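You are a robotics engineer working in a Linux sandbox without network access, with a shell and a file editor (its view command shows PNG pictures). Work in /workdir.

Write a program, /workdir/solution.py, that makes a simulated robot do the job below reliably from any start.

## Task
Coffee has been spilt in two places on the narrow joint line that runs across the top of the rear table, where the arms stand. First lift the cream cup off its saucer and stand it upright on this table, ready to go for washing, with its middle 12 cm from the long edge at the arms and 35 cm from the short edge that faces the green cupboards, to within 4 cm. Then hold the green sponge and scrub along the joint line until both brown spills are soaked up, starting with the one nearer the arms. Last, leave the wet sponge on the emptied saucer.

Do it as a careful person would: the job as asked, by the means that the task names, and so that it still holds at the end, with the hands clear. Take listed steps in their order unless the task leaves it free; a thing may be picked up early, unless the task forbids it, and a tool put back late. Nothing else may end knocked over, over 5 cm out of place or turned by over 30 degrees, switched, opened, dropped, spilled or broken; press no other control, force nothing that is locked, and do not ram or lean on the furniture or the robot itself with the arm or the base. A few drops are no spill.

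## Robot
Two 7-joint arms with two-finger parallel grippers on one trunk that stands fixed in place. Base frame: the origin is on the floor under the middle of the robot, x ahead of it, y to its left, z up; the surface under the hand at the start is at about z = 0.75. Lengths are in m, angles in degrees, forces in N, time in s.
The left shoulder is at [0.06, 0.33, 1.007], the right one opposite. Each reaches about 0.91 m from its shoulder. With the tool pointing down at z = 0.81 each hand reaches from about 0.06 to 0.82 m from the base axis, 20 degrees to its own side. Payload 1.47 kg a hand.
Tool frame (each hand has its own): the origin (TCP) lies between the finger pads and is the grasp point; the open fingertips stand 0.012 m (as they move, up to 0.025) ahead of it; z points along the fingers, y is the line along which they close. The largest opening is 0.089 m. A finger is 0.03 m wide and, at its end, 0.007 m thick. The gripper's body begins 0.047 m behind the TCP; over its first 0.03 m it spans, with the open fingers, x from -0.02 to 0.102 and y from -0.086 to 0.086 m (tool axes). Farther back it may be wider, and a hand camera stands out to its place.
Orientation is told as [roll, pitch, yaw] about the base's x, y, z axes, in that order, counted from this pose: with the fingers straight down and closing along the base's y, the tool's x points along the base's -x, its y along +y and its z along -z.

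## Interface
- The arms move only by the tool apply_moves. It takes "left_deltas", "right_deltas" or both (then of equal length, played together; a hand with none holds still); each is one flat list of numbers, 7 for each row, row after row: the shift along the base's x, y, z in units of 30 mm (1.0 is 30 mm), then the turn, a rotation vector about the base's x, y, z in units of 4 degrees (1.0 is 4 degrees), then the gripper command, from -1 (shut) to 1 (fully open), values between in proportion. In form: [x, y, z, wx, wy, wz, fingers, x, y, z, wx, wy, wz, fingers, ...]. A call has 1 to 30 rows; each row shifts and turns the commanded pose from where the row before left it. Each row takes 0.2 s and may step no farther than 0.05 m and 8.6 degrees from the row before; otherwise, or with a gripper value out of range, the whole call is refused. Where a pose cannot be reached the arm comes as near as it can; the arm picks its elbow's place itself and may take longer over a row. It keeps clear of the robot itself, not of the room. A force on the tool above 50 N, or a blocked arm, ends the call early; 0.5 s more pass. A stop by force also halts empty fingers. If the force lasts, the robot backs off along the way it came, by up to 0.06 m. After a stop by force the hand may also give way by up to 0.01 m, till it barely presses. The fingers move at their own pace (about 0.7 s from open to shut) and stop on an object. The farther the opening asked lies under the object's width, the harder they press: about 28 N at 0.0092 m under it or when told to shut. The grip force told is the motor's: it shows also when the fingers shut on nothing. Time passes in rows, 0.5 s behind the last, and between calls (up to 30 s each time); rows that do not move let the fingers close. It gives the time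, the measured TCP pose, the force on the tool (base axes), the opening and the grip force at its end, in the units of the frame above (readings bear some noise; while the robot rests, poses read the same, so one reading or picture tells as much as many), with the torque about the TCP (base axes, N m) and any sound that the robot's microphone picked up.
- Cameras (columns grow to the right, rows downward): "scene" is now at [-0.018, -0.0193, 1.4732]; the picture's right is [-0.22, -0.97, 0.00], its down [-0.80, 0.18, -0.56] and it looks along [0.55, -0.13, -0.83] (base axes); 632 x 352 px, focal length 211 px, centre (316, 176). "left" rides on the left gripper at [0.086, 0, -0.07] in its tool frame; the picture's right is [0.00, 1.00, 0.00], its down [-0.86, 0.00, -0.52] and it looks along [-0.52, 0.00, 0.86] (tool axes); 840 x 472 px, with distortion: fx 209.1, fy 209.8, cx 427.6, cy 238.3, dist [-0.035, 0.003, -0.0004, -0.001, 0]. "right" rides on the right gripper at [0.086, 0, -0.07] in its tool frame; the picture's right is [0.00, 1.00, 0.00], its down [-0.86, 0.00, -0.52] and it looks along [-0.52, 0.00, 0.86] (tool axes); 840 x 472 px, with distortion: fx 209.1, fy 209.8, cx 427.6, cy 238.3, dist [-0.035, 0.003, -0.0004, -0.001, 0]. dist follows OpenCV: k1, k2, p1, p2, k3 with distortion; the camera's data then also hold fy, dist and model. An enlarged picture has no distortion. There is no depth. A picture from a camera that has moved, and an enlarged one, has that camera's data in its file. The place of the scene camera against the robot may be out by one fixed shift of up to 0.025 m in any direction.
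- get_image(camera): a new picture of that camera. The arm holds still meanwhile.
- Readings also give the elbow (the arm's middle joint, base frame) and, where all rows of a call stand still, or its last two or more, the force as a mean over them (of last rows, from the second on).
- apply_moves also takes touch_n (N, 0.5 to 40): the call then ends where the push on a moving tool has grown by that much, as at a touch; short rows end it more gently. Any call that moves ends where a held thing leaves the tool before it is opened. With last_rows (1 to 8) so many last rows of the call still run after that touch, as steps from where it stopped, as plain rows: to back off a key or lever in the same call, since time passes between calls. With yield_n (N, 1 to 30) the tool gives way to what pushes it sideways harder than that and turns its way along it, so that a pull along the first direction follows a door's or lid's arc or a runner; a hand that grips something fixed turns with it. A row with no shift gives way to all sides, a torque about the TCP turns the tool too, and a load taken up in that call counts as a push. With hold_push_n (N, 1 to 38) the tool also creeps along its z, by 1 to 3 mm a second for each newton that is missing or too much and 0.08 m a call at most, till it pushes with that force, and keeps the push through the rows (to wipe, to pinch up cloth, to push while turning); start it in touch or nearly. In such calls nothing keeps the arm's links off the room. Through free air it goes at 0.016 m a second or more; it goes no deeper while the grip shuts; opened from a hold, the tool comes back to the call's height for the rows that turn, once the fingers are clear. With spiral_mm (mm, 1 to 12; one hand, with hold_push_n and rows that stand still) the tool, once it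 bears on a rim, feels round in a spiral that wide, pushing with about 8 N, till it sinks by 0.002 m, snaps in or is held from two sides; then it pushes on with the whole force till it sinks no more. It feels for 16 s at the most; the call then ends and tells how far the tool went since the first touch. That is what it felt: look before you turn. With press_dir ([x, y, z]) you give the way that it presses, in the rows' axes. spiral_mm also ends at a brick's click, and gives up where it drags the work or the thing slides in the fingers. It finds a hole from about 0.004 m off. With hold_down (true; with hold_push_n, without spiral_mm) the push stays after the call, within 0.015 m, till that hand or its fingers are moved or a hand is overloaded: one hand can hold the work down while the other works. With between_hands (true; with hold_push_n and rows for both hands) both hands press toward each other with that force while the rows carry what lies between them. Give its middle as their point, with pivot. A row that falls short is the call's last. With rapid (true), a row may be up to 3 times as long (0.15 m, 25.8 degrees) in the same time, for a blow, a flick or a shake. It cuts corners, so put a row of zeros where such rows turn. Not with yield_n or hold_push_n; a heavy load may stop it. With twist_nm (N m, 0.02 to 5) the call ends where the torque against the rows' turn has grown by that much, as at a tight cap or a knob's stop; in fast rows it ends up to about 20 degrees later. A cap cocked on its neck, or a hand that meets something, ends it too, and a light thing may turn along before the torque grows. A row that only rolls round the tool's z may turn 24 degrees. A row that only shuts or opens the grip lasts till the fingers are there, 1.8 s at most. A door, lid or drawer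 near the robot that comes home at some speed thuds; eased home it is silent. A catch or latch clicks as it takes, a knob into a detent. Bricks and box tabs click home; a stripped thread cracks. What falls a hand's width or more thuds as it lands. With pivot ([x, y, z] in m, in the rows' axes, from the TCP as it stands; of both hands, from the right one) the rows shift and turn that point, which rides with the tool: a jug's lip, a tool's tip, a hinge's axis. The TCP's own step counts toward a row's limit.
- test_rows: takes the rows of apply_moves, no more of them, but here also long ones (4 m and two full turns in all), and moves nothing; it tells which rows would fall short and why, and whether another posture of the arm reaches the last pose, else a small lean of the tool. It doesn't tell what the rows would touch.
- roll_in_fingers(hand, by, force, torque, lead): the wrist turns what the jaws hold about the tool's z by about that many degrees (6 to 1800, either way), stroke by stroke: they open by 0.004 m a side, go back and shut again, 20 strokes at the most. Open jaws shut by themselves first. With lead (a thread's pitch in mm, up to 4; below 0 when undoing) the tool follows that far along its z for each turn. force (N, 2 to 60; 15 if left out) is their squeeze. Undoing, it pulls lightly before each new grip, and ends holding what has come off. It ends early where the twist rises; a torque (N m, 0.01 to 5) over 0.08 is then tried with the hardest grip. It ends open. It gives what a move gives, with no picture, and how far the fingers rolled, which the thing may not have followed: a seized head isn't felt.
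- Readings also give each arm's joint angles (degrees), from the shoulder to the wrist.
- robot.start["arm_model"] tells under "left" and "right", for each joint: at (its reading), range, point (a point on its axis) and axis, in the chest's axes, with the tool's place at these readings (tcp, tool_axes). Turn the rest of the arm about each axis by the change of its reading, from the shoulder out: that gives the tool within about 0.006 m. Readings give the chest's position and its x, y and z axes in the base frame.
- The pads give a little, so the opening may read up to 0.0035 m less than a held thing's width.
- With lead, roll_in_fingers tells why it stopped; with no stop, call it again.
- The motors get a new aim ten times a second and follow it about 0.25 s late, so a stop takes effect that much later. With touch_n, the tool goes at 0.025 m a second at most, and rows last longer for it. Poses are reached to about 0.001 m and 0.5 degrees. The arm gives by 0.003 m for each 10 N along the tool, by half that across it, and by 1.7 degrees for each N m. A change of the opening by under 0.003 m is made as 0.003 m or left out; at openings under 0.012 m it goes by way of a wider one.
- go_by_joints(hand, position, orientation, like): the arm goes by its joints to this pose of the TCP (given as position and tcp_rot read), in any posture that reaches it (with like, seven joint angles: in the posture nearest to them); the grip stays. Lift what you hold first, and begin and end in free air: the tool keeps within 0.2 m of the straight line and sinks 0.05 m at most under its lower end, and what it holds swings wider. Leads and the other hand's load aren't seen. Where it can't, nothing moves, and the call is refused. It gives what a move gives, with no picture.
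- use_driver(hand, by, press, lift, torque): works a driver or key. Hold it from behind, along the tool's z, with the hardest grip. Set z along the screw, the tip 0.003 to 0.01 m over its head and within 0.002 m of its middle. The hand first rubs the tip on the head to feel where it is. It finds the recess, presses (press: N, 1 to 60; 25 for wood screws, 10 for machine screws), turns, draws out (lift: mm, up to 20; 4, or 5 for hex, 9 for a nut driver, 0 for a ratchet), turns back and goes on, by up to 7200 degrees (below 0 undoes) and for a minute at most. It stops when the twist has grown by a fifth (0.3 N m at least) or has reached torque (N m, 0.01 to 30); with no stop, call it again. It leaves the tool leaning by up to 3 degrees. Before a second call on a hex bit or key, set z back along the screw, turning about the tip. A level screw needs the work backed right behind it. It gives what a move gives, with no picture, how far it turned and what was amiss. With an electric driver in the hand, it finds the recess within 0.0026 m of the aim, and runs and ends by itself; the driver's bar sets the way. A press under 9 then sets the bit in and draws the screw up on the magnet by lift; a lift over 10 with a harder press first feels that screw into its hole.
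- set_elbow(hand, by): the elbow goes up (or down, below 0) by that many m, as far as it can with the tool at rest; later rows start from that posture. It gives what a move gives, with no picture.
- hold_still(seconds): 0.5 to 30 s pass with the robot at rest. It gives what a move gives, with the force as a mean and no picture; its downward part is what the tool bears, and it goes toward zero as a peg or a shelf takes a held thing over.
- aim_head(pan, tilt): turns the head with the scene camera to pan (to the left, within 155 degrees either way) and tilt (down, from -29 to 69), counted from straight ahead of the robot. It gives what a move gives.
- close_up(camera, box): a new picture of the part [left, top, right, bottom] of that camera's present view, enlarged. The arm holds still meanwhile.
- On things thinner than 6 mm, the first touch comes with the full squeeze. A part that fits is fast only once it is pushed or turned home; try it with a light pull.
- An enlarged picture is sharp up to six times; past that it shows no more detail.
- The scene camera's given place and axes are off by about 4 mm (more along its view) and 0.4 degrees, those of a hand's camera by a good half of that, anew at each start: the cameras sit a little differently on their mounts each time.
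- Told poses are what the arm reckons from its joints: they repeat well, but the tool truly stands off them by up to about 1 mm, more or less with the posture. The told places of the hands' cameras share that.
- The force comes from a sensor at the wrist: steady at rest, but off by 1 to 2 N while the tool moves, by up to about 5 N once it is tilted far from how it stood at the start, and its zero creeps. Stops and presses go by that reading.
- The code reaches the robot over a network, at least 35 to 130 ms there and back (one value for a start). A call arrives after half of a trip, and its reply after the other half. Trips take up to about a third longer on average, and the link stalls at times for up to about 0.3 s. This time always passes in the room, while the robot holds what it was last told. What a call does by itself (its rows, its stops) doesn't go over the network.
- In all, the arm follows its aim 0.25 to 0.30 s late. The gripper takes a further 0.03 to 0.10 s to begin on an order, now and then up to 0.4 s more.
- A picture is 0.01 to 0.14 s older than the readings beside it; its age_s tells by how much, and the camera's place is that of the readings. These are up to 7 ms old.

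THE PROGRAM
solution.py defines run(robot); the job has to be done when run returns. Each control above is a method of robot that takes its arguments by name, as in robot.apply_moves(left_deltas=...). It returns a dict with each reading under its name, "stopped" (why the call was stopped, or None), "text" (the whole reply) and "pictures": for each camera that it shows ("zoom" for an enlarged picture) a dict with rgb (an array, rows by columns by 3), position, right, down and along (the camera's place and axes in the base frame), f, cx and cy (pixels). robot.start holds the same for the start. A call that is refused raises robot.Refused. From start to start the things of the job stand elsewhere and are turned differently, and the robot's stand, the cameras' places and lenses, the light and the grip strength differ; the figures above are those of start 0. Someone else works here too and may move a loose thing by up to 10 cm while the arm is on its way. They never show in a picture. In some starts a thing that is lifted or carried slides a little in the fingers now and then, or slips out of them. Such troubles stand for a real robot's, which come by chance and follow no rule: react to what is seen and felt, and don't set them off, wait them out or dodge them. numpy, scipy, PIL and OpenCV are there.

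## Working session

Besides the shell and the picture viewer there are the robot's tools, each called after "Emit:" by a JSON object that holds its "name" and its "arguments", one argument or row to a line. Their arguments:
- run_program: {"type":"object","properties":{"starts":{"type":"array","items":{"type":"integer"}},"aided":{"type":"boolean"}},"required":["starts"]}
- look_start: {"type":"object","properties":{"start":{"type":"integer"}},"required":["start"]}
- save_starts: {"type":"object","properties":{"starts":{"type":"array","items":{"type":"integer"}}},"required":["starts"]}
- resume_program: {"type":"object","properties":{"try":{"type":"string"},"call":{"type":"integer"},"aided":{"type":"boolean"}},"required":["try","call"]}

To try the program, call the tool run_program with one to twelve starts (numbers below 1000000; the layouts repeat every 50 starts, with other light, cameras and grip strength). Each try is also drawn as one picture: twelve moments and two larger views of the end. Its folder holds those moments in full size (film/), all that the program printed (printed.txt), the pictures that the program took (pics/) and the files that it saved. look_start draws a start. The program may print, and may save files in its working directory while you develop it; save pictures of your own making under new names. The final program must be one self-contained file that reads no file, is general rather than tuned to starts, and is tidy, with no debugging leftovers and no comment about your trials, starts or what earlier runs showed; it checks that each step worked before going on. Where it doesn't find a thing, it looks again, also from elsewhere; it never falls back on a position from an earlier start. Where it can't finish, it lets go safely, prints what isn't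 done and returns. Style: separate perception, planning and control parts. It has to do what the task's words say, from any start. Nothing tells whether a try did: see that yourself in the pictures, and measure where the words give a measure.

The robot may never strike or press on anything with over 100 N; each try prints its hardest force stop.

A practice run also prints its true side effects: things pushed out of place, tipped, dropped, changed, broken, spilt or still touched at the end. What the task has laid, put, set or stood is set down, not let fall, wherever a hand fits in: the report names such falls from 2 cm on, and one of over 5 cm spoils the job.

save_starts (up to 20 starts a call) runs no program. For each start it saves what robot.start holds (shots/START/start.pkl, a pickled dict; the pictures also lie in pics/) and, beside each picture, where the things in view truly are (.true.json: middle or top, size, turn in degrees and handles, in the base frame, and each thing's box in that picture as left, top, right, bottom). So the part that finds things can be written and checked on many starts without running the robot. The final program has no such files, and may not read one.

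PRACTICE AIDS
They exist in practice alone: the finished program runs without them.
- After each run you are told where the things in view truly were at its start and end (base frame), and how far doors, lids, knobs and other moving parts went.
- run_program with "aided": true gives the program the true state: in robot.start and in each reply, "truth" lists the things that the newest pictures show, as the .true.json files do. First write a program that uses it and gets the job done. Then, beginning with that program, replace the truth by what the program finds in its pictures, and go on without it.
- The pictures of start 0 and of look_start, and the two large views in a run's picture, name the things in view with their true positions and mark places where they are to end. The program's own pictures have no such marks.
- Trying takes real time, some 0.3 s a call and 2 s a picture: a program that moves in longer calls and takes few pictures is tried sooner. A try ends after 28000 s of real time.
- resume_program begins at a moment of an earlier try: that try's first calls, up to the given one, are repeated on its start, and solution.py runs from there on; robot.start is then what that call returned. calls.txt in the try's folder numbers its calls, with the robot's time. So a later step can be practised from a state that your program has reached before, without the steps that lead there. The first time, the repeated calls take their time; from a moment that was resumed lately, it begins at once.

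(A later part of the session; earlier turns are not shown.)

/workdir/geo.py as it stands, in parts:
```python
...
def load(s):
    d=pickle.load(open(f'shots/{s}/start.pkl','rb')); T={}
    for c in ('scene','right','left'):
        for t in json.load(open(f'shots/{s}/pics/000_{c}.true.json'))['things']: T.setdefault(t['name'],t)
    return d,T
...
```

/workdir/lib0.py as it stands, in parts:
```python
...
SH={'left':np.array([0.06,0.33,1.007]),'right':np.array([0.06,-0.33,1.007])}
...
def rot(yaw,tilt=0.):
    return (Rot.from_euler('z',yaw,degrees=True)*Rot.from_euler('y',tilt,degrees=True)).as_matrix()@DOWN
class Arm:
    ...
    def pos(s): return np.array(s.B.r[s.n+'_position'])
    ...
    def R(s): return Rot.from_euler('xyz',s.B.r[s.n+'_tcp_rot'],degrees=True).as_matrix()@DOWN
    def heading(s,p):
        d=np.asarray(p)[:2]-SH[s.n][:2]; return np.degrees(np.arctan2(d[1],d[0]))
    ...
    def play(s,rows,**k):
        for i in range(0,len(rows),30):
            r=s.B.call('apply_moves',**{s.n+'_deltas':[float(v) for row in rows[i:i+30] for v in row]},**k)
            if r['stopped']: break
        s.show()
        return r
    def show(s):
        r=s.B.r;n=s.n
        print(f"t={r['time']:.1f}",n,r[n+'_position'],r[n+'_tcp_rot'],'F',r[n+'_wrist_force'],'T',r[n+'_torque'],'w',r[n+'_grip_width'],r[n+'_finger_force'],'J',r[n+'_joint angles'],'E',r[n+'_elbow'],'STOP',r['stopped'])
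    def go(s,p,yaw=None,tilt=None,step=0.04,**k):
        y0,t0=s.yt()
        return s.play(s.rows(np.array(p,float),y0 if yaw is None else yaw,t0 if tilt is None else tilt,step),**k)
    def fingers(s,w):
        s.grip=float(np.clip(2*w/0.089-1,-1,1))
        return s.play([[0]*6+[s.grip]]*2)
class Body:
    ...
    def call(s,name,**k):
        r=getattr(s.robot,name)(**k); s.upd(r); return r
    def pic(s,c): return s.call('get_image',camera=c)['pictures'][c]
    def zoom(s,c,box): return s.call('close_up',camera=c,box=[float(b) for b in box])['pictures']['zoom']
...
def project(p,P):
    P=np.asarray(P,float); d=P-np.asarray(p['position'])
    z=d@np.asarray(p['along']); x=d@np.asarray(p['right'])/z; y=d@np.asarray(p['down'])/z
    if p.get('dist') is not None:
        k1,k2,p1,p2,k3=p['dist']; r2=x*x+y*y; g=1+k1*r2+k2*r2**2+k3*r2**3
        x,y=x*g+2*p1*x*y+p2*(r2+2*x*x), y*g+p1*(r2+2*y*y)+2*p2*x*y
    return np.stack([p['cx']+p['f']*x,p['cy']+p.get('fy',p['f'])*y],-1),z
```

```bash
cd /workdir; cat > e4.py <<'E'
import pickle
def reach(side,p,yaw,tilt):
    z=rot(yaw,tilt)[:,2]; v=np.asarray(p)-0.247*z-SH[side]; a=v@z; r=np.linalg.norm(v-a*z)
    return np.hypot(a,r-0.076)
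def run(robot):
    B=Body(robot);L,R=B.L,B.Rr
    log=[]
    def look(tag,c):
        r=B.call('get_image',camera=c); p=dict(r['pictures'][c]); p['truth']=r['truth'];p['tag']=tag
        p['tcp']=getattr(B,'L' if c=='left' else 'Rr').pos;p['R']=getattr(B,'L' if c=='left' else 'Rr').R
        p['jpg']=cv2.imencode('.png',p.pop('rgb'))[1]
        log.append(p);pickle.dump(log,open('log.pkl','wb'))
        print('LOOK',tag,[(t['name'],t['centre'],t.get('tilt')) for t in r['truth'] if t['name'] in('coffee cup','saucer','sponge')])
    tx,ty,_=B.T['rear table']['top'];xe=tx-0.367
    goal=np.array([xe+0.12,ty-0.72+0.35])
    a=L.rows(np.array([0.42,0.22,1.03]),180,30,0.04);b=R.rows(np.array([0.40,-0.22,1.03]),180,30,0.04)
    n=max(len(a),len(b));a+=[[0]*6+[1]]*(n-len(a));b+=[[0]*6+[1]]*(n-len(b))
    B.call('apply_moves',left_deltas=[float(v) for r in a for v in r],right_deltas=[float(v) for r in b for v in r]);L.show();R.show()
    look('surveyR','right');look('surveyL','left')
    L.go([0.38,0.36,1.03])
    def cup():
        t=B.T['coffee cup'];h=np.radians(t['yaw']);return np.array(t['centre'][:2])-0.0125*np.array([np.cos(h),np.sin(h)]),t['yaw'],t['foot_top_z'][1]
    c,h,top=cup()
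    yaw=h+180+25
    tilt=next(t for t in range(0,35,5) if reach('right',[*c,0.88],yaw,t)<0.62 or t==30)
    R.go([*c,0.90],yaw=yaw+100,tilt=tilt)
    look('cupA','right');c,h,top=cup()
    R.go([*c,0.865],yaw=yaw+100,tilt=tilt);look('cupB','right');c,h,top=cup()
    R.go([*c,0.865],yaw=yaw,tilt=tilt);look('cupC','right');c,h,top=cup()
    R.go([*c,0.84],yaw=yaw,tilt=tilt);look('cupD','right')
    R.go([*c,top-0.014],yaw=yaw,tilt=tilt,step=0.005,touch_n=2)
    R.fingers(0.0)
    z=R.pos[2]
    R.go([*c,z+0.045],step=0.01);look('lifted','right')
    R.go([*goal,z+0.045],step=0.02);look('carried','right')
    R.go([*goal,z-0.012],step=0.004,touch_n=2.5)
    R.fingers(0.089)
    R.go([*goal,0.89],step=0.015);look('placed','right')
    R.go([0.40,-0.25,1.03],yaw=180,tilt=30);look('surveyR2','right')
    R.go([0.33,-0.40,1.03])
    def sponge():
        sp=B.T['sponge'];s=np.array(sp['centre']);k=np.array(sp['corners'])[:,:2]
        e=max([k[1]-k[0],k[2]-k[1]],key=np.linalg.norm);a=np.degrees(np.arctan2(e[1],e[0]))
        h=L.heading(s)+180; return s[:2],h+((a-h+90)%180-90)
    s,yaw=sponge();sa=np.array(B.T['saucer']['centre'][:2])
    near=np.array([xe+0.135,ty]);far=np.array([xe+0.435,ty])
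    tilt=next(t for t in range(0,35,2) if max(reach('left',[*sa,0.82],L.heading(sa)+180,t),reach('left',[far[0]+0.015,far[1]-0.025,0.8],180,t))<0.62 or t==30)
    print('tilt',tilt)
    for i in range(2):
        L.go([*s,0.88],yaw=yaw,tilt=tilt);look('sponge%d'%i,'left')
        s2,yaw=sponge()
        if np.linalg.norm(s2-s)<0.01:break
        s=s2
    zg=0.759+0.021*np.cos(np.radians(tilt))+0.015*np.sin(np.radians(tilt))+0.001
    L.go([*s,zg+0.035],step=0.02)
    L.go([*s,zg],step=0.005,touch_n=4)
    L.fingers(0.04)
    L.go([*s,zg+0.04],step=0.015);look('held','left')
    L.go([*near,zg+0.04],yaw=180,step=0.025);look('overnear','left')
    L.go([*near,zg-0.012],step=0.005,touch_n=3)
    def path(pts,step=0.018):
        rows=[];p=L.pos[:2]
        for q in pts:
            q=np.array(q);n=int(np.ceil(np.linalg.norm(q-p)/step));rows+=[[*((q-p)/n/0.03),0,0,0,0,L.grip]]*n;p=q
        return rows
    def scrub(c,lo,hi):
        for dy in (0,0.022,-0.022):
            r=L.play(path([c+[x,dy] for x in [lo,hi]*4]),hold_push_n=7,press_dir=[0,0,-1])
            if r['stopped']: print(r['text'])
    scrub(near,-0.025,0.025)
    L.play(path([near,far-[0.04,0]]),hold_push_n=7,press_dir=[0,0,-1])
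    scrub(far,-0.04,0.011)
    look('scrubbed','left')
    p=L.pos;L.go([p[0]-0.02,p[1],zg+0.04],step=0.015)
    L.go([far[0]-0.08,far[1],zg+0.05],step=0.025);look('checkfar','left')
    L.go([*sa,zg+0.045],yaw=L.heading(sa)+180,step=0.025);look('oversaucer','left')
    L.go([*sa,zg-0.005],step=0.004,touch_n=2)
    L.fingers(0.075)
    L.go([*sa,0.88],step=0.015);look('laid','left')
    L.grip=1.
    L.go([0.42,0.22,1.03],yaw=180,tilt=30);look('surveyL2','left')
    L.go([0.33,0.42,1.03])
    p=B.pic('scene')
    for P in (near,(near+far)/2,far,sa):
        uv,z=project(p,[*P,0.75]); h=0.09*p['f']/z
        B.zoom('scene',[uv[0]-h,uv[1]-h,uv[0]+h,uv[1]+h])
E
cat lib0.py e4.py > solution.py
```

```text
(no output)
```

Emit:
{"name": "run_program", "arguments": {
  "starts": [14,18],
  "aided": true
}}

```text
start 14: the program ran to its end; ended at 111 s after 60 calls; force stops 0; side effects: none; picture: runs/006_start14/film.png
truly, at the start (base frame, m): coffee cup middle [0.542, 0.017, 0.783], turned -55.0 degrees; rear table top [0.557, 0.25, 0.75], turned 90.0 degrees; sponge middle [0.304, 0.107, 0.766]; saucer middle [0.535, 0.027, 0.76], turned 90.0 degrees; glasses case lid middle [0.527, -0.128, 0.779], turned to -0.0 degrees (shut 0.0, open 95.0); glasses case middle [0.527, -0.128, 0.759], turned 114.0 degrees; kitchen roll middle [0.819, 0.238, 0.862], turned 90.0 degrees; plastic wrapping film middle [0.458, 0.63, 0.754], its own corners [[0.62, 0.576, 0.758], [0.542, 0.779, 0.754], [0.304, 0.674, 0.762], [0.375, 0.521, 0.782]], 90% lying open; glass pebble middle [0.226, 0.485, 0.753], turned -110.0 degrees; glass pebble middle [0.218, 0.51, 0.753], turned -30.0 degrees
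truly, at the end (base frame, m): coffee cup middle [0.318, -0.13, 0.778], turned -55.0 degrees; rear table top [0.557, 0.25, 0.75], turned 90.0 degrees; sponge middle [0.536, 0.028, 0.778]; saucer middle [0.535, 0.027, 0.76], turned 90.0 degrees; plastic wrapping film middle [0.458, 0.63, 0.754], its own corners [[0.62, 0.576, 0.758], [0.542, 0.779, 0.754], [0.304, 0.674, 0.762], [0.375, 0.521, 0.782]], 90% lying open; glasses case lid middle [0.527, -0.128, 0.779], turned to -0.0 degrees (shut 0.0, open 95.0); glasses case middle [0.527, -0.128, 0.759], turned 114.0 degrees
truly, parts that move: glasses case lid turns from 0 (shut) to 95 (open) degrees: -0 at the start, -0 to -0 on the way, -0 at the end
, 0.01] w 0.0424 9.6 J [47.8, 47.4, -46.4, 97.1, 40.8, 54.1, -14.8] E [0.249, 0.1781, 1.179] STOP None
LOOK scrubbed [('coffee cup', [0.318, -0.13, 0.778], 0), ('sponge', [0.635, 0.228, 0.766], None), ('saucer', [0.535, 0.027, 0.76], 0)]
t=95.1 left [0.6171, 0.2274, 0.8171] [-0.3, 0.0, 179.7] F [-0.1, 0.1, -0.5] T [-0.02, -0.01, 0.01] w 0.0416 8.1 J [52.4, 40.5, -49.9, 102.1, 36.8, 55.3, -13.1] E [0.2241, 0.1832, 1.208] STOP None
t=96.6 left [0.5451, 0.2503, 0.8314] [0.2, 0.0, 179.8] F [-0.6, 0.1, -0.4] T [-0.02, -0.07, 0.02] w 0.0416 7.7 J [64.6, 27.3, -58.7, 120.8, 31.7, 48.7, -13.4] E [0.1689, 0.2059, 1.255] STOP None
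LOOK checkfar [('coffee cup', [0.318, -0.13, 0.778], 0), ('sponge', [0.545, 0.251, 0.811], None), ('saucer', [0.535, 0.027, 0.76], 0)]
t=99.3 left [0.5352, 0.0274, 0.8253] [0.1, -0.2, 147.7] F [-0.4, 0.2, -0.6] T [-0.04, -0.04, 0.01] w 0.0416 8.4 J [70.0, 35.9, -43.9, 103.1, 30.3, 53.7, -19.5] E [0.163, 0.1519, 1.222] STOP None
LOOK oversaucer [('coffee cup', [0.318, -0.13, 0.778], 0), ('sponge', [0.535, 0.027, 0.805], None), ('saucer', [0.535, 0.027, 0.76], 0)]
t=102.3 left [0.5357, 0.0273, 0.7941] [0.1, -0.1, 147.7] F [-0.6, 0.4, 1.1] T [-0.03, -0.03, 0.01] w 0.0416 7.5 J [68.0, 38.6, -41.1, 103.7, 32.4, 50.2, -20.7] E [0.1721, 0.145, 1.211] STOP stopped in row 10 (left hand): the force on the tool changed by as much as was asked; the commanded pose now lies on the row's line, as far along as the tool got
t=103.5 left [0.5358, 0.0274, 0.7943] [0.1, -0.2, 147.7] F [-0.1, 0.0, 0.1] T [-0.02, -0.01, 0.01] w 0.0748 0.1 J [68.0, 38.6, -41.1, 103.7, 32.4, 50.2, -20.7] E [0.1721, 0.145, 1.211] STOP None
t=105.4 left [0.5351, 0.0267, 0.8807] [0.1, -0.1, 147.7] F [-0.2, 0.1, -0.1] T [-0.02, -0.02, 0.01] w 0.0748 0.0 J [70.6, 30.2, -45.2, 100.7, 24.6, 59.5, -15.9] E [0.1551, 0.1728, 1.2411] STOP None
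LOOK laid [('coffee cup', [0.318, -0.13, 0.778], 0), ('sponge', [0.536, 0.028, 0.778], None), ('saucer', [0.535, 0.027, 0.76], 0)]
t=107.8 left [0.4196, 0.2207, 1.0289] [-0.4, 30.2, 179.7] F [0.3, 0.2, -0.1] T [-0.03, 0.05, 0.02] w 0.0888 0.0 J [60.0, -48.3, -30.2, 149.5, -48.3, 56.2, 55.2] E [-0.012, 0.507, 1.236] STOP None
LOOK surveyL2 [('coffee cup', [0.318, -0.13, 0.778], 0), ('sponge', [0.536, 0.028, 0.778], None), ('saucer', [0.535, 0.027, 0.76], 0)]
t=109.9 left [0.3301, 0.4192, 1.0301] [0.2, 30.2, 179.9] F [-0.1, -0.2, 0.1] T [0.02, 0.05, 0.05] w 0.0888 0.1 J [37.3, -90.6, -36.3, 158.6, -50.3, 79.9, 23.2] E [-0.1551, 0.532, 1.0461] STOP None

start 18: the program ran to its end; ended at 114 s after 60 calls; force stops 0; side effects: none; picture: runs/006_start18/film.png
truly, at the start (base frame, m): coffee cup middle [0.698, -0.122, 0.783], turned -55.0 degrees; rear table top [0.657, 0.15, 0.75], turned 90.0 degrees; sponge middle [0.378, -0.018, 0.766]; saucer middle [0.691, -0.113, 0.76], turned 90.0 degrees; glasses case lid middle [0.683, -0.267, 0.779], turned to -0.0 degrees (shut 0.0, open 95.0); glasses case middle [0.683, -0.267, 0.759], turned 114.0 degrees; glass pebble middle [0.418, 0.389, 0.753], turned 90.0 degrees
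truly, at the end (base frame, m): coffee cup middle [0.418, -0.23, 0.778], turned -56.0 degrees; rear table top [0.657, 0.15, 0.75], turned 90.0 degrees; sponge middle [0.69, -0.112, 0.778]; saucer middle [0.691, -0.113, 0.76], turned 90.0 degrees; plastic wrapping film middle [0.558, 0.53, 0.754], its own corners [[0.719, 0.476, 0.758], [0.642, 0.68, 0.754], [0.404, 0.574, 0.762], [0.475, 0.421, 0.782]], 90% lying open
truly, parts that move: glasses case lid turns from 0 (shut) to 95 (open) degrees: -0 at the start, -0 to -0 on the way, -0 at the end; small easel prop leg turns from 0 (shut) to 39 (open) degrees: 38.9 at the start, 38.9 to 38.9 on the way, 38.9 at the end
.7, -53.2, 148.4, 84.5, 32.1, 31.6, 0.8] E [0.2719, 0.1738, 1.147] STOP None
LOOK scrubbed [('coffee cup', [0.418, -0.23, 0.778], 0), ('sponge', [0.735, 0.128, 0.765], None), ('saucer', [0.691, -0.113, 0.76], 0)]
t=95.2 left [0.7162, 0.1292, 0.8198] [-0.2, 19.8, 179.9] F [0.3, 0.6, -0.6] T [-0.09, 0.02, -0.02] w 0.0425 6.7 J [-133.1, -46.4, 144.6, 90.6, 30.9, 33.5, 1.1] E [0.2469, 0.174, 1.1782] STOP None
t=96.7 left [0.6446, 0.1502, 0.8352] [-0.1, 19.9, -180.0] F [0.2, 0.7, -0.2] T [-0.12, 0.02, -0.03] w 0.0425 6.5 J [-124.5, -32.8, 140.8, 111.4, 27.9, 25.9, 0.9] E [0.196, 0.1901, 1.2309] STOP None
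LOOK checkfar [('coffee cup', [0.418, -0.23, 0.778], 0), ('sponge', [0.646, 0.15, 0.811], None), ('saucer', [0.691, -0.113, 0.76], 0)]
t=100.6 left [0.6905, -0.1124, 0.8288] [0.3, 20.0, 145.2] F [0.1, 0.8, -0.3] T [-0.13, 0.0, -0.03] w 0.0425 5.9 J [-130.3, -60.4, 152.8, 58.9, 31.1, 46.5, -13.5] E [0.2578, 0.1341, 1.1111] STOP None
LOOK oversaucer [('coffee cup', [0.418, -0.23, 0.778], 0), ('sponge', [0.691, -0.114, 0.805], None), ('saucer', [0.691, -0.113, 0.76], 0)]
t=103.4 left [0.6908, -0.1122, 0.8002] [-0.2, 20.0, 145.0] F [-0.1, 0.7, 0.7] T [-0.08, 0.01, -0.02] w 0.0425 6.9 J [-130.0, -63.1, 152.7, 59.0, 32.3, 44.0, -14.1] E [0.2599, 0.129, 1.098] STOP stopped in row 10 (left hand): the force on the tool changed by as much as was asked; the commanded pose now lies on the row's line, as far along as the tool got
t=104.7 left [0.6908, -0.1122, 0.8003] [-0.2, 20.0, 145.0] F [0.2, 0.3, -0.2] T [-0.07, 0.0, -0.01] w 0.0743 0.0 J [-130.0, -63.0, 152.7, 59.1, 32.3, 43.9, -14.2] E [0.2599, 0.129, 1.098] STOP None
t=106.7 left [0.691, -0.1136, 0.8797] [-0.2, 20.0, 144.9] F [0.2, 0.6, -0.2] T [-0.12, 0.01, -0.03] w 0.0743 0.2 J [-129.2, -57.9, 149.1, 55.9, 31.4, 52.7, -12.7] E [0.2528, 0.1361, 1.1252] STOP None
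LOOK laid [('coffee cup', [0.418, -0.23, 0.778], 0), ('sponge', [0.69, -0.112, 0.778], None), ('saucer', [0.691, -0.113, 0.76], 0)]
t=110.8 left [0.4202, 0.2198, 1.0298] [0.0, 30.0, -179.9] F [0.2, 0.7, -0.1] T [-0.11, -0.02, -0.04] w 0.0884 0.0 J [-116.5, 49.6, 147.5, 148.9, -50.3, 58.3, 57.0] E [-0.001, 0.5173, 1.231] STOP None
LOOK surveyL2 [('coffee cup', [0.418, -0.23, 0.778], 0), ('sponge', [0.69, -0.112, 0.778], None), ('saucer', [0.691, -0.113, 0.76], 0)]
t=112.9 left [0.3293, 0.4196, 1.0295] [0.2, 30.1, -179.9] F [0.1, 0.7, -0.3] T [-0.13, 0.0, -0.04] w 0.0884 0.0 J [-140.6, 92.3, 143.6, 158.4, -51.7, 82.0, 24.7] E [-0.148, 0.5408, 1.037] STOP None
```

```bash
cd /workdir; ls runs; for d in runs/006* runs/007*; do sed -E 's/ T \[[^]]*\]//; s/ E \[[^]]*\]//; s/ STOP None//; s/ J \[[^]]*\]//' $d/printed.txt | cut -c1-170; done
```

```text
002_start4
003_start4
004_start4
005_start13
006_start14
006_start18
t=5.3 left [0.4205, 0.2205, 1.0297] [0.2, 30.2, 179.9] F [0.3, -0.3, -0.4] w 0.0888 0.1
t=5.3 right [0.4002, -0.2205, 1.0291] [0.1, 30.0, 179.8] F [-0.8, 0.4, -0.2] w 0.0888 0.1
LOOK surveyR [('coffee cup', [0.542, 0.017, 0.783], 0), ('sponge', [0.304, 0.107, 0.766], None), ('saucer', [0.535, 0.027, 0.76], 0)]
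LOOK surveyL [('coffee cup', [0.542, 0.017, 0.783], 0), ('sponge', [0.304, 0.107, 0.766], None), ('saucer', [0.535, 0.027, 0.76], 0)]
t=7.2 left [0.3798, 0.36, 1.0294] [0.3, 30.1, -179.9] F [0.2, -0.2, -0.3] w 0.0888 0.0
t=10.7 right [0.5348, 0.0274, 0.9003] [0.1, 0.0, -110.0] F [-0.1, 0.4, -0.1] w 0.0888 0.2
LOOK cupA [('coffee cup', [0.542, 0.017, 0.783], 0), ('sponge', [0.304, 0.107, 0.766], None), ('saucer', [0.535, 0.027, 0.76], 0)]
t=11.9 right [0.5346, 0.0273, 0.8651] [-0.3, -0.1, -110.0] F [-0.6, 0.0, -0.3] w 0.0888 0.0
LOOK cupB [('coffee cup', [0.542, 0.017, 0.783], 0), ('sponge', [0.304, 0.107, 0.766], None), ('saucer', [0.535, 0.027, 0.76], 0)]
t=16.1 right [0.5341, 0.0276, 0.8646] [0.2, 0.3, 150.0] F [-0.3, 0.2, 0.0] w 0.0888 0.0
LOOK cupC [('coffee cup', [0.542, 0.017, 0.783], 0), ('sponge', [0.304, 0.107, 0.766], None), ('saucer', [0.535, 0.027, 0.76], 0)]
t=17.4 right [0.5353, 0.0271, 0.8403] [-0.1, -0.4, 150.1] F [-0.4, 0.6, -0.1] w 0.0888 0.2
LOOK cupD [('coffee cup', [0.542, 0.017, 0.783], 0), ('sponge', [0.304, 0.107, 0.766], None), ('saucer', [0.535, 0.027, 0.76], 0)]
t=20.0 right [0.5343, 0.0275, 0.7973] [-0.2, 0.1, 150.1] F [-0.3, 0.4, -0.2] w 0.0888 0.0
t=21.8 right [0.5348, 0.0277, 0.7987] [0.1, 0.3, 150.1] F [-1.0, 0.2, 2.3] w 0.0815 27.6
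t=23.5 right [0.5341, 0.0272, 0.8436] [-0.1, 0.0, 150.1] F [0.0, 0.3, -1.7] w 0.0815 27.5
LOOK lifted [('coffee cup', [0.541, 0.017, 0.828], 0), ('sponge', [0.304, 0.107, 0.766], None), ('saucer', [0.535, 0.027, 0.76], 0)]
t=27.3 right [0.3104, -0.1197, 0.8427] [0.0, 0.0, 150.1] F [0.0, 0.3, -1.4] w 0.0815 27.1
LOOK carried [('coffee cup', [0.317, -0.13, 0.827], 0), ('sponge', [0.304, 0.107, 0.766], None), ('saucer', [0.535, 0.027, 0.76], 0)]
t=31.2 right [0.3108, -0.1202, 0.7935] [-0.1, 0.1, 150.1] F [-0.6, -0.5, -0.3] w 0.0815 27.3 STOP stopped in row 15 (right hand): the force on the tool changed by as much
t=32.5 right [0.3108, -0.1202, 0.7935] [-0.1, 0.1, 150.1] F [-0.4, 0.1, -0.3] w 0.0888 0.0
t=34.5 right [0.3102, -0.1197, 0.8908] [-0.2, 0.1, 150.1] F [-0.5, 0.1, -0.5] w 0.0888 0.0
LOOK placed [('coffee cup', [0.318, -0.13, 0.778], 0), ('sponge', [0.304, 0.107, 0.766], None), ('saucer', [0.535, 0.027, 0.76], 0)]
t=36.6 right [0.4, -0.2502, 1.0295] [0.4, 29.9, 179.9] F [-0.1, -0.1, -0.4] w 0.0888 0.0
LOOK surveyR2 [('coffee cup', [0.318, -0.13, 0.778], 0), ('sponge', [0.304, 0.107, 0.766], None), ('saucer', [0.535, 0.027, 0.76], 0)]
t=38.5 right [0.3293, -0.4, 1.0291] [-0.3, 30.1, 179.5] F [-0.7, 0.4, -0.2] w 0.0888 0.0
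tilt 0
t=42.2 left [0.3028, 0.1067, 0.8799] [0.2, 0.0, 65.5] F [-0.2, 0.0, 0.0] w 0.0888 0.0
LOOK sponge0 [('coffee cup', [0.318, -0.13, 0.778], 0), ('sponge', [0.304, 0.107, 0.766], None), ('saucer', [0.535, 0.027, 0.76], 0)]
t=43.8 left [0.304, 0.1069, 0.816] [-0.2, 0.0, 65.7] F [-0.2, 0.0, 0.0] w 0.0888 0.0
t=46.1 left [0.3042, 0.1071, 0.7809] [-0.2, -0.1, 65.7] F [0.3, -0.2, -0.2] w 0.0888 0.1
t=48.0 left [0.3051, 0.1064, 0.7832] [-0.2, 0.2, 65.8] F [-0.6, -0.3, 5.3] w 0.0421 9.8
t=50.0 left [0.3036, 0.1076, 0.8185] [0.2, -0.1, 65.7] F [-0.1, -0.1, -0.1] w 0.0421 7.1
LOOK held [('coffee cup', [0.318, -0.13, 0.778], 0), ('sponge', [0.303, 0.108, 0.797], None), ('saucer', [0.535, 0.027, 0.76], 0)]
t=53.8 left [0.3241, 0.2501, 0.8215] [0.2, 0.0, 179.9] F [-0.2, 0.0, -0.3] w 0.0421 7.2
LOOK overnear [('coffee cup', [0.318, -0.13, 0.778], 0), ('sponge', [0.323, 0.25, 0.8], None), ('saucer', [0.535, 0.027, 0.76], 0)]
t=56.5 left [0.3252, 0.2501, 0.7871] [-0.4, 0.2, 179.7] F [-0.2, 0.0, 1.1] w 0.0421 8.2 STOP stopped in row 9 (left hand): the force on the tool changed by as much as was
t=61.8 left [0.348, 0.2502, 0.7808] [-0.3, -0.1, 179.8] F [-4.3, 0.3, 6.7] w 0.0424 9.7
t=67.3 left [0.3507, 0.2723, 0.7806] [-0.3, -0.1, 179.8] F [-4.6, -0.1, 6.7] w 0.0424 9.8
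t=72.9 left [0.3492, 0.2279, 0.7801] [-0.3, -0.1, 179.8] F [-4.5, 0.6, 7.2] w 0.0424 10.1
t=77.0 left [0.586, 0.25, 0.7797] [-0.3, -0.1, 179.8] F [-4.1, -0.1, 6.6] w 0.0424 9.6
t=82.1 left [0.6358, 0.2502, 0.7788] [-0.3, -0.1, 179.8] F [-4.7, 0.0, 7.4] w 0.0424 9.9
t=87.8 left [0.6352, 0.2722, 0.7787] [-0.3, -0.1, 179.8] F [-4.8, 0.1, 7.1] w 0.0424 10.1
t=93.4 left [0.6365, 0.2277, 0.7785] [-0.2, -0.1, 179.8] F [-5.0, -0.2, 7.3] w 0.0424 9.6
LOOK scrubbed [('coffee cup', [0.318, -0.13, 0.778], 0), ('sponge', [0.635, 0.228, 0.766], None), ('saucer', [0.535, 0.027, 0.76], 0)]
t=95.1 left [0.6171, 0.2274, 0.8171] [-0.3, 0.0, 179.7] F [-0.1, 0.1, -0.5] w 0.0416 8.1
t=96.6 left [0.5451, 0.2503, 0.8314] [0.2, 0.0, 179.8] F [-0.6, 0.1, -0.4] w 0.0416 7.7
LOOK checkfar [('coffee cup', [0.318, -0.13, 0.778], 0), ('sponge', [0.545, 0.251, 0.811], None), ('saucer', [0.535, 0.027, 0.76], 0)]
t=99.3 left [0.5352, 0.0274, 0.8253] [0.1, -0.2, 147.7] F [-0.4, 0.2, -0.6] w 0.0416 8.4
LOOK oversaucer [('coffee cup', [0.318, -0.13, 0.778], 0), ('sponge', [0.535, 0.027, 0.805], None), ('saucer', [0.535, 0.027, 0.76], 0)]
t=102.3 left [0.5357, 0.0273, 0.7941] [0.1, -0.1, 147.7] F [-0.6, 0.4, 1.1] w 0.0416 7.5 STOP stopped in row 10 (left hand): the force on the tool changed by as much as w
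t=103.5 left [0.5358, 0.0274, 0.7943] [0.1, -0.2, 147.7] F [-0.1, 0.0, 0.1] w 0.0748 0.1
t=105.4 left [0.5351, 0.0267, 0.8807] [0.1, -0.1, 147.7] F [-0.2, 0.1, -0.1] w 0.0748 0.0
LOOK laid [('coffee cup', [0.318, -0.13, 0.778], 0), ('sponge', [0.536, 0.028, 0.778], None), ('saucer', [0.535, 0.027, 0.76], 0)]
t=107.8 left [0.4196, 0.2207, 1.0289] [-0.4, 30.2, 179.7] F [0.3, 0.2, -0.1] w 0.0888 0.0
LOOK surveyL2 [('coffee cup', [0.318, -0.13, 0.778], 0), ('sponge', [0.536, 0.028, 0.778], None), ('saucer', [0.535, 0.027, 0.76], 0)]
t=109.9 left [0.3301, 0.4192, 1.0301] [0.2, 30.2, 179.9] F [-0.1, -0.2, 0.1] w 0.0888 0.1
t=5.3 left [0.4192, 0.2212, 1.0291] [0.2, 30.1, -179.9] F [0.1, 0.5, 0.1] w 0.0887 0.1
t=5.3 right [0.4003, -0.2198, 1.0308] [-0.3, 30.1, 179.9] F [0.4, -0.5, -0.3] w 0.0887 0.1
LOOK surveyR [('coffee cup', [0.698, -0.122, 0.783], 0), ('sponge', [0.378, -0.018, 0.766], None), ('saucer', [0.691, -0.113, 0.76], 0)]
LOOK surveyL [('coffee cup', [0.698, -0.122, 0.783], 0), ('sponge', [0.378, -0.018, 0.766], None), ('saucer', [0.691, -0.113, 0.76], 0)]
t=7.1 left [0.3795, 0.3602, 1.0302] [0.3, 30.1, -179.7] F [0.3, 0.4, 0.0] w 0.0887 0.1
t=9.8 right [0.6904, -0.1106, 0.9004] [0.4, -0.1, -110.1] F [0.5, 0.3, 0.9] w 0.0887 0.1
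LOOK cupA [('coffee cup', [0.698, -0.122, 0.783], 0), ('sponge', [0.378, -0.018, 0.766], None), ('saucer', [0.691, -0.113, 0.76], 0)]
t=11.7 right [0.6909, -0.1116, 0.865] [0.0, 0.0, -110.3] F [0.2, 0.4, 0.1] w 0.0887 0.1
LOOK cupB [('coffee cup', [0.698, -0.122, 0.783], 0), ('sponge', [0.378, -0.018, 0.766], None), ('saucer', [0.691, -0.113, 0.76], 0)]
t=15.9 right [0.6908, -0.1128, 0.8639] [-0.1, 0.0, 150.3] F [0.1, 0.1, 0.1] w 0.0887 0.1
LOOK cupC [('coffee cup', [0.698, -0.122, 0.783], 0), ('sponge', [0.378, -0.018, 0.766], None), ('saucer', [0.691, -0.113, 0.76], 0)]
t=17.8 right [0.6916, -0.1116, 0.8415] [-0.1, 0.1, 149.8] F [0.2, 0.0, -0.2] w 0.0887 0.1
LOOK cupD [('coffee cup', [0.698, -0.122, 0.783], 0), ('sponge', [0.378, -0.018, 0.766], None), ('saucer', [0.691, -0.113, 0.76], 0)]
t=20.4 right [0.69, -0.1113, 0.7977] [-0.1, 0.0, 149.8] F [0.2, 0.0, 0.4] w 0.0887 0.0
t=22.3 right [0.6901, -0.111, 0.7979] [-0.1, 0.0, 150.2] F [0.0, 0.3, 0.2] w 0.0812 27.9
t=24.7 right [0.6906, -0.1122, 0.8424] [0.3, 0.0, 150.2] F [0.2, 0.2, -1.7] w 0.0812 28.2
LOOK lifted [('coffee cup', [0.699, -0.122, 0.827], 0), ('sponge', [0.378, -0.018, 0.766], None), ('saucer', [0.691, -0.113, 0.76], 0)]
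t=28.8 right [0.4099, -0.2193, 0.8424] [-0.2, 0.0, 150.2] F [0.1, 0.0, -1.6] w 0.0812 27.2
LOOK carried [('coffee cup', [0.418, -0.23, 0.827], 0), ('sponge', [0.378, -0.018, 0.766], None), ('saucer', [0.691, -0.113, 0.76], 0)]
t=32.6 right [0.4089, -0.2195, 0.7936] [0.0, 0.1, 150.2] F [-0.7, 0.2, -1.3] w 0.0812 28.3 STOP stopped in row 15 (right hand): the force on the tool changed by as much a
t=33.9 right [0.4106, -0.2196, 0.7937] [-0.1, 0.0, 150.2] F [0.1, -0.1, -0.3] w 0.0887 0.1
t=36.0 right [0.4096, -0.2208, 0.8905] [0.3, 0.0, 150.2] F [0.2, 0.2, -0.5] w 0.0887 0.0
LOOK placed [('coffee cup', [0.418, -0.23, 0.778], 0), ('sponge', [0.378, -0.018, 0.766], None), ('saucer', [0.691, -0.113, 0.76], 0)]
t=38.1 right [0.3994, -0.2504, 1.0306] [-0.2, 30.0, 179.8] F [-0.1, -0.1, -0.2] w 0.0887 0.1
LOOK surveyR2 [('coffee cup', [0.418, -0.23, 0.778], 0), ('sponge', [0.378, -0.018, 0.766], None), ('saucer', [0.691, -0.113, 0.76], 0)]
t=41.0 right [0.3311, -0.3996, 1.0305] [-0.2, 30.1, 179.9] F [0.0, 0.1, -0.3] w 0.0887 0.1
tilt 20
t=43.9 left [0.3775, -0.0179, 0.8801] [-0.3, 20.0, -159.3] F [0.5, 0.6, -0.2] w 0.0887 0.1
LOOK sponge0 [('coffee cup', [0.418, -0.23, 0.778], 0), ('sponge', [0.378, -0.018, 0.766], None), ('saucer', [0.691, -0.113, 0.76], 0)]
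t=45.6 left [0.3782, -0.018, 0.819] [0.1, 19.9, -159.2] F [0.1, 0.4, -0.1] w 0.0887 0.1
t=47.6 left [0.3778, -0.0179, 0.7845] [0.2, 19.9, -159.2] F [0.1, 0.1, -0.1] w 0.0887 0.1
t=49.1 left [0.3782, -0.019, 0.7872] [0.3, 19.9, -159.2] F [-1.0, 0.6, 5.0] w 0.0432 8.0
t=50.4 left [0.3778, -0.0166, 0.823] [0.2, 19.9, -159.2] F [-0.1, 0.4, 0.1] w 0.0425 6.8
LOOK held [('coffee cup', [0.418, -0.23, 0.778], 0), ('sponge', [0.379, -0.016, 0.797], None), ('saucer', [0.691, -0.113, 0.76], 0)]
t=53.5 left [0.4248, 0.1498, 0.8257] [-0.2, 20.1, -179.7] F [0.2, 0.4, -0.1] w 0.0425 6.2
LOOK overnear [('coffee cup', [0.418, -0.23, 0.778], 0), ('sponge', [0.426, 0.15, 0.8], None), ('saucer', [0.691, -0.113, 0.76], 0)]
t=56.2 left [0.4248, 0.1488, 0.7912] [-0.1, 20.1, 179.8] F [0.0, 0.4, 1.6] w 0.0428 6.2 STOP stopped in row 9 (left hand): the force on the tool changed by as much as was
t=61.5 left [0.4497, 0.1498, 0.7838] [-0.1, 19.9, 179.9] F [-4.1, 0.8, 5.9] w 0.0432 8.3
t=67.3 left [0.45, 0.1721, 0.7824] [-0.1, 20.0, 179.9] F [-3.8, 0.0, 5.7] w 0.0432 7.8
t=72.9 left [0.4499, 0.1274, 0.7815] [0.0, 20.0, 179.9] F [-4.1, 0.6, 6.5] w 0.0432 8.7
t=77.0 left [0.6854, 0.1502, 0.7819] [0.0, 20.1, 179.9] F [-3.3, 0.6, 6.1] w 0.0432 8.5
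t=82.1 left [0.736, 0.1498, 0.7806] [0.1, 20.1, 180.0] F [-4.5, 0.5, 7.8] w 0.0432 9.6
t=87.9 left [0.7364, 0.1721, 0.7804] [0.0, 20.1, 180.0] F [-4.8, 0.3, 7.9] w 0.0432 9.2
t=93.6 left [0.7362, 0.1283, 0.78] [0.0, 20.1, 180.0] F [-5.3, 0.8, 8.1] w 0.0432 9.0
LOOK scrubbed [('coffee cup', [0.418, -0.23, 0.778], 0), ('sponge', [0.735, 0.128, 0.765], None), ('saucer', [0.691, -0.113, 0.76], 0)]
t=95.2 left [0.7162, 0.1292, 0.8198] [-0.2, 19.8, 179.9] F [0.3, 0.6, -0.6] w 0.0425 6.7
t=96.7 left [0.6446, 0.1502, 0.8352] [-0.1, 19.9, -180.0] F [0.2, 0.7, -0.2] w 0.0425 6.5
LOOK checkfar [('coffee cup', [0.418, -0.23, 0.778], 0), ('sponge', [0.646, 0.15, 0.811], None), ('saucer', [0.691, -0.113, 0.76], 0)]
t=100.6 left [0.6905, -0.1124, 0.8288] [0.3, 20.0, 145.2] F [0.1, 0.8, -0.3] w 0.0425 5.9
LOOK oversaucer [('coffee cup', [0.418, -0.23, 0.778], 0), ('sponge', [0.691, -0.114, 0.805], None), ('saucer', [0.691, -0.113, 0.76], 0)]
t=103.4 left [0.6908, -0.1122, 0.8002] [-0.2, 20.0, 145.0] F [-0.1, 0.7, 0.7] w 0.0425 6.9 STOP stopped in row 10 (left hand): the force on the tool changed by as much as
t=104.7 left [0.6908, -0.1122, 0.8003] [-0.2, 20.0, 145.0] F [0.2, 0.3, -0.2] w 0.0743 0.0
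t=106.7 left [0.691, -0.1136, 0.8797] [-0.2, 20.0, 144.9] F [0.2, 0.6, -0.2] w 0.0743 0.2
LOOK laid [('coffee cup', [0.418, -0.23, 0.778], 0), ('sponge', [0.69, -0.112, 0.778], None), ('saucer', [0.691, -0.113, 0.76], 0)]
t=110.8 left [0.4202, 0.2198, 1.0298] [0.0, 30.0, -179.9] F [0.2, 0.7, -0.1] w 0.0884 0.0
LOOK surveyL2 [('coffee cup', [0.418, -0.23, 0.778], 0), ('sponge', [0.69, -0.112, 0.778], None), ('saucer', [0.691, -0.113, 0.76], 0)]
t=112.9 left [0.3293, 0.4196, 1.0295] [0.2, 30.1, -179.9] F [0.1, 0.7, -0.3] w 0.0884 0.0sed: can't read runs/007*/printed.txt: No such file or directory
```

```bash
cd /workdir; cat > enh.py <<'E'
import sys,cv2,numpy as np,glob
rows=[]
for d in sys.argv[1:]:
    r=[]
    for i,f in enumerate(sorted(glob.glob(d+'/pics/*_zoom.png'))[-4:]):
        o=cv2.resize(cv2.imread(f),(460,260),interpolation=cv2.INTER_AREA).astype('f4')
        r.append(np.clip((o-np.median(o,(0,1)))*4+128,0,255) if i<3 else o)
    rows.append(np.hstack(r))
cv2.imwrite('pics/a.png',np.vstack(rows).astype('u1'))
E
python3 enh.py runs/006*; cat > sl.py <<'E'
import sys,cv2,numpy as np,pickle
def loadlog(d):
    L=pickle.load(open(d+'/log.pkl','rb'))
    for p in L: p['rgb']=cv2.imdecode(p.pop('jpg'),1)
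    return L
if __name__=='__main__':
    L=loadlog(sys.argv[1]);tags=sys.argv[2:];ims=[]
    for p in L:
        if p['tag'] in tags:
            im=cv2.resize(p['rgb'][:,:,::-1],(600,337),interpolation=cv2.INTER_AREA);cv2.putText(im,p['tag'],(5,20),0,0.6,(0,255,255),1);ims.append(im)
    while len(ims)%3: ims.append(ims[0]*0)
    cv2.imwrite('pics/b.png',np.vstack([np.hstack(ims[i:i+3]) for i in range(0,len(ims),3)]))
E
python3 sl.py runs/006_start18 surveyR surveyL cupB cupC placed sponge0 checkfar oversaucer laid
```

```text
(no output)
```

View /workdir/pics/a.png

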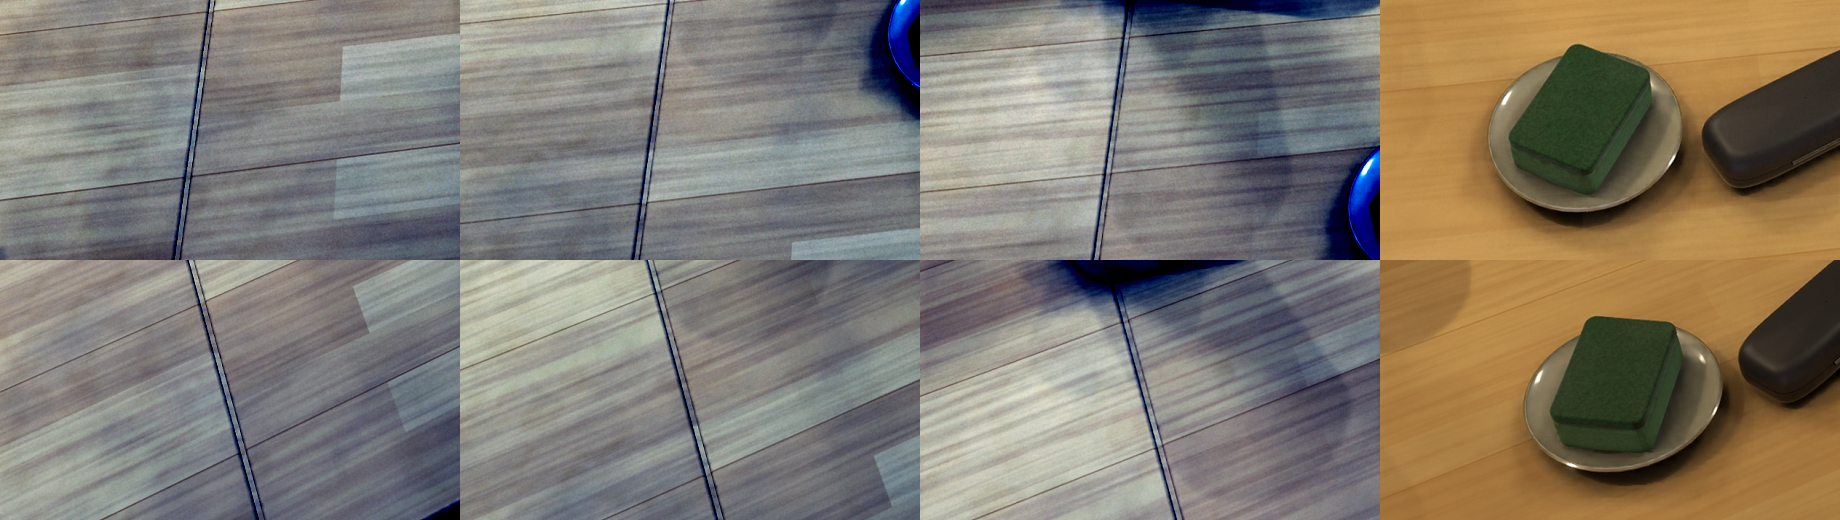

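View /workdir/pics/b.png

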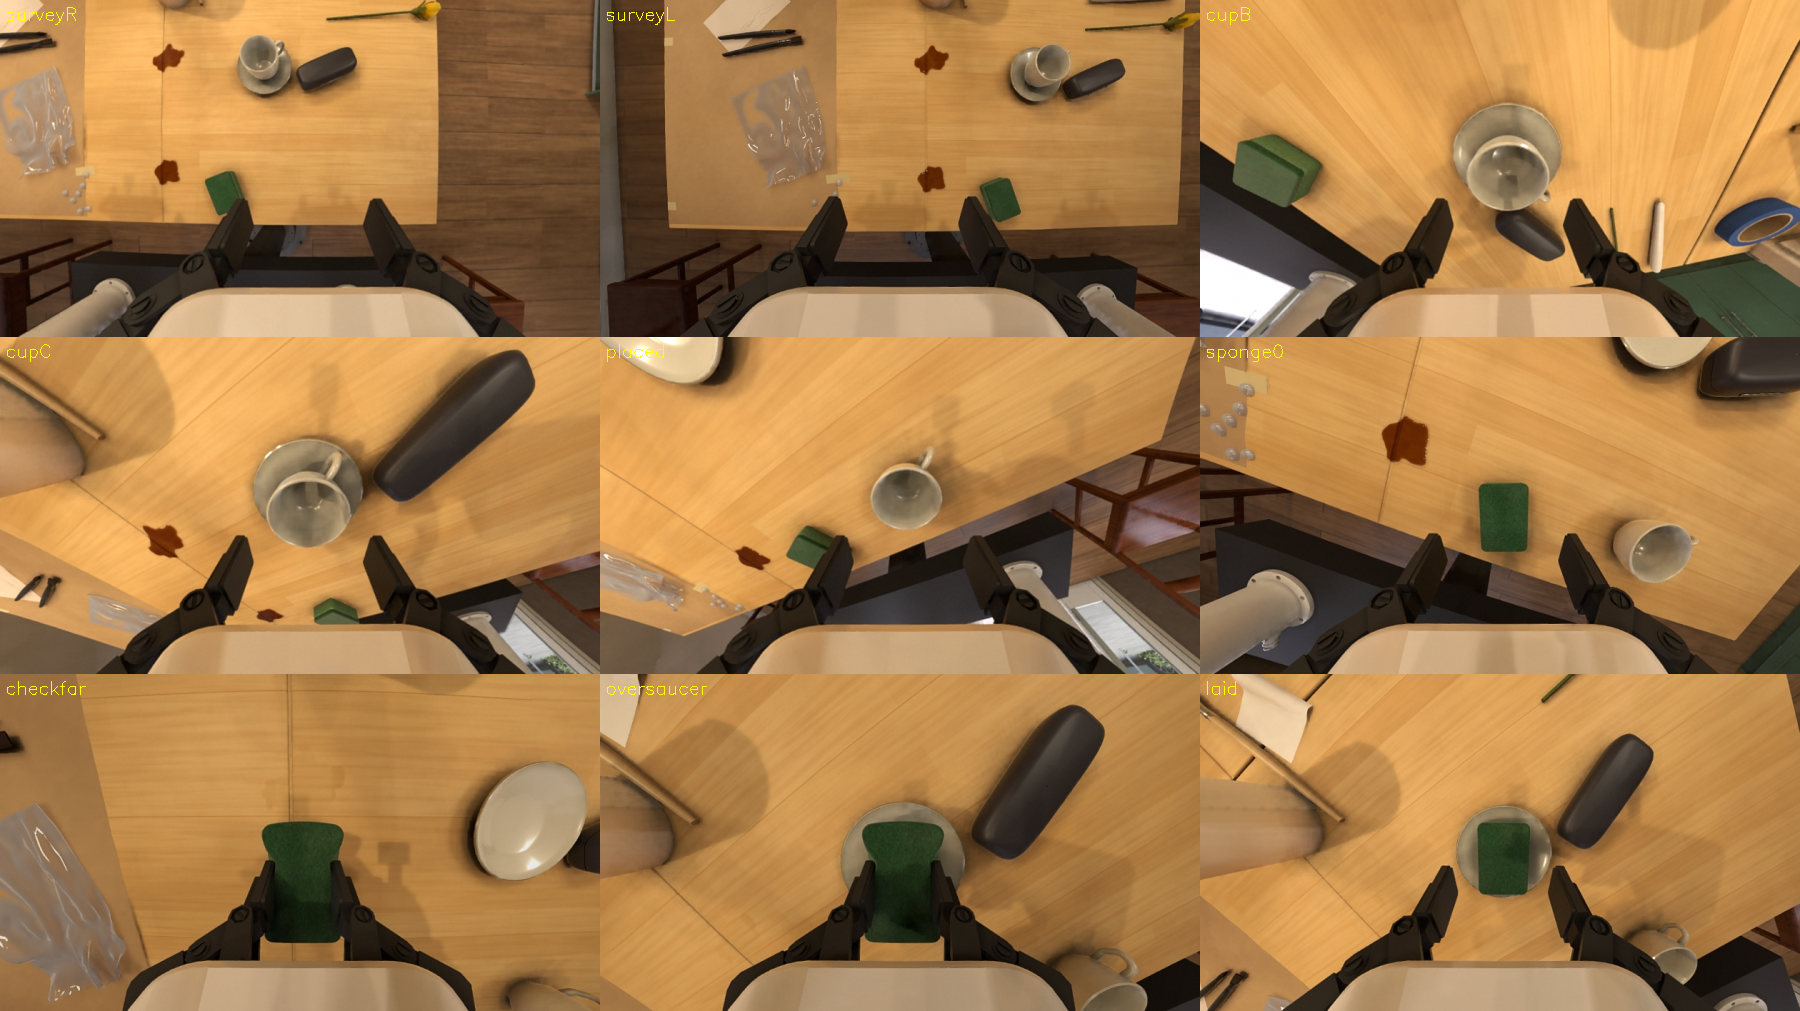

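```bash
cd /workdir; python3 - <<'E'
s=open('e4.py').read()
s=s.replace("for dy in (0,0.022,-0.022):","for dy in (0,):").replace("[lo,hi]*4","[lo,hi]")
s=s[:s.index("    L.go([0.33,0.42,1.03])")]
s="_p=print\ndef print(*a):\n    t=' '.join(str(x) for x in a); open('full.txt','a').write(t+'\\n')\n    if 'STOP' in t and 'STOP None' not in t and 'as was asked' not in t: _p(t[:60],t[t.index('STOP'):])\n"+s
open('e5.py','w').write(s)
E
cat lib0.py e5.py > solution.py
```

```text
(no output)
```

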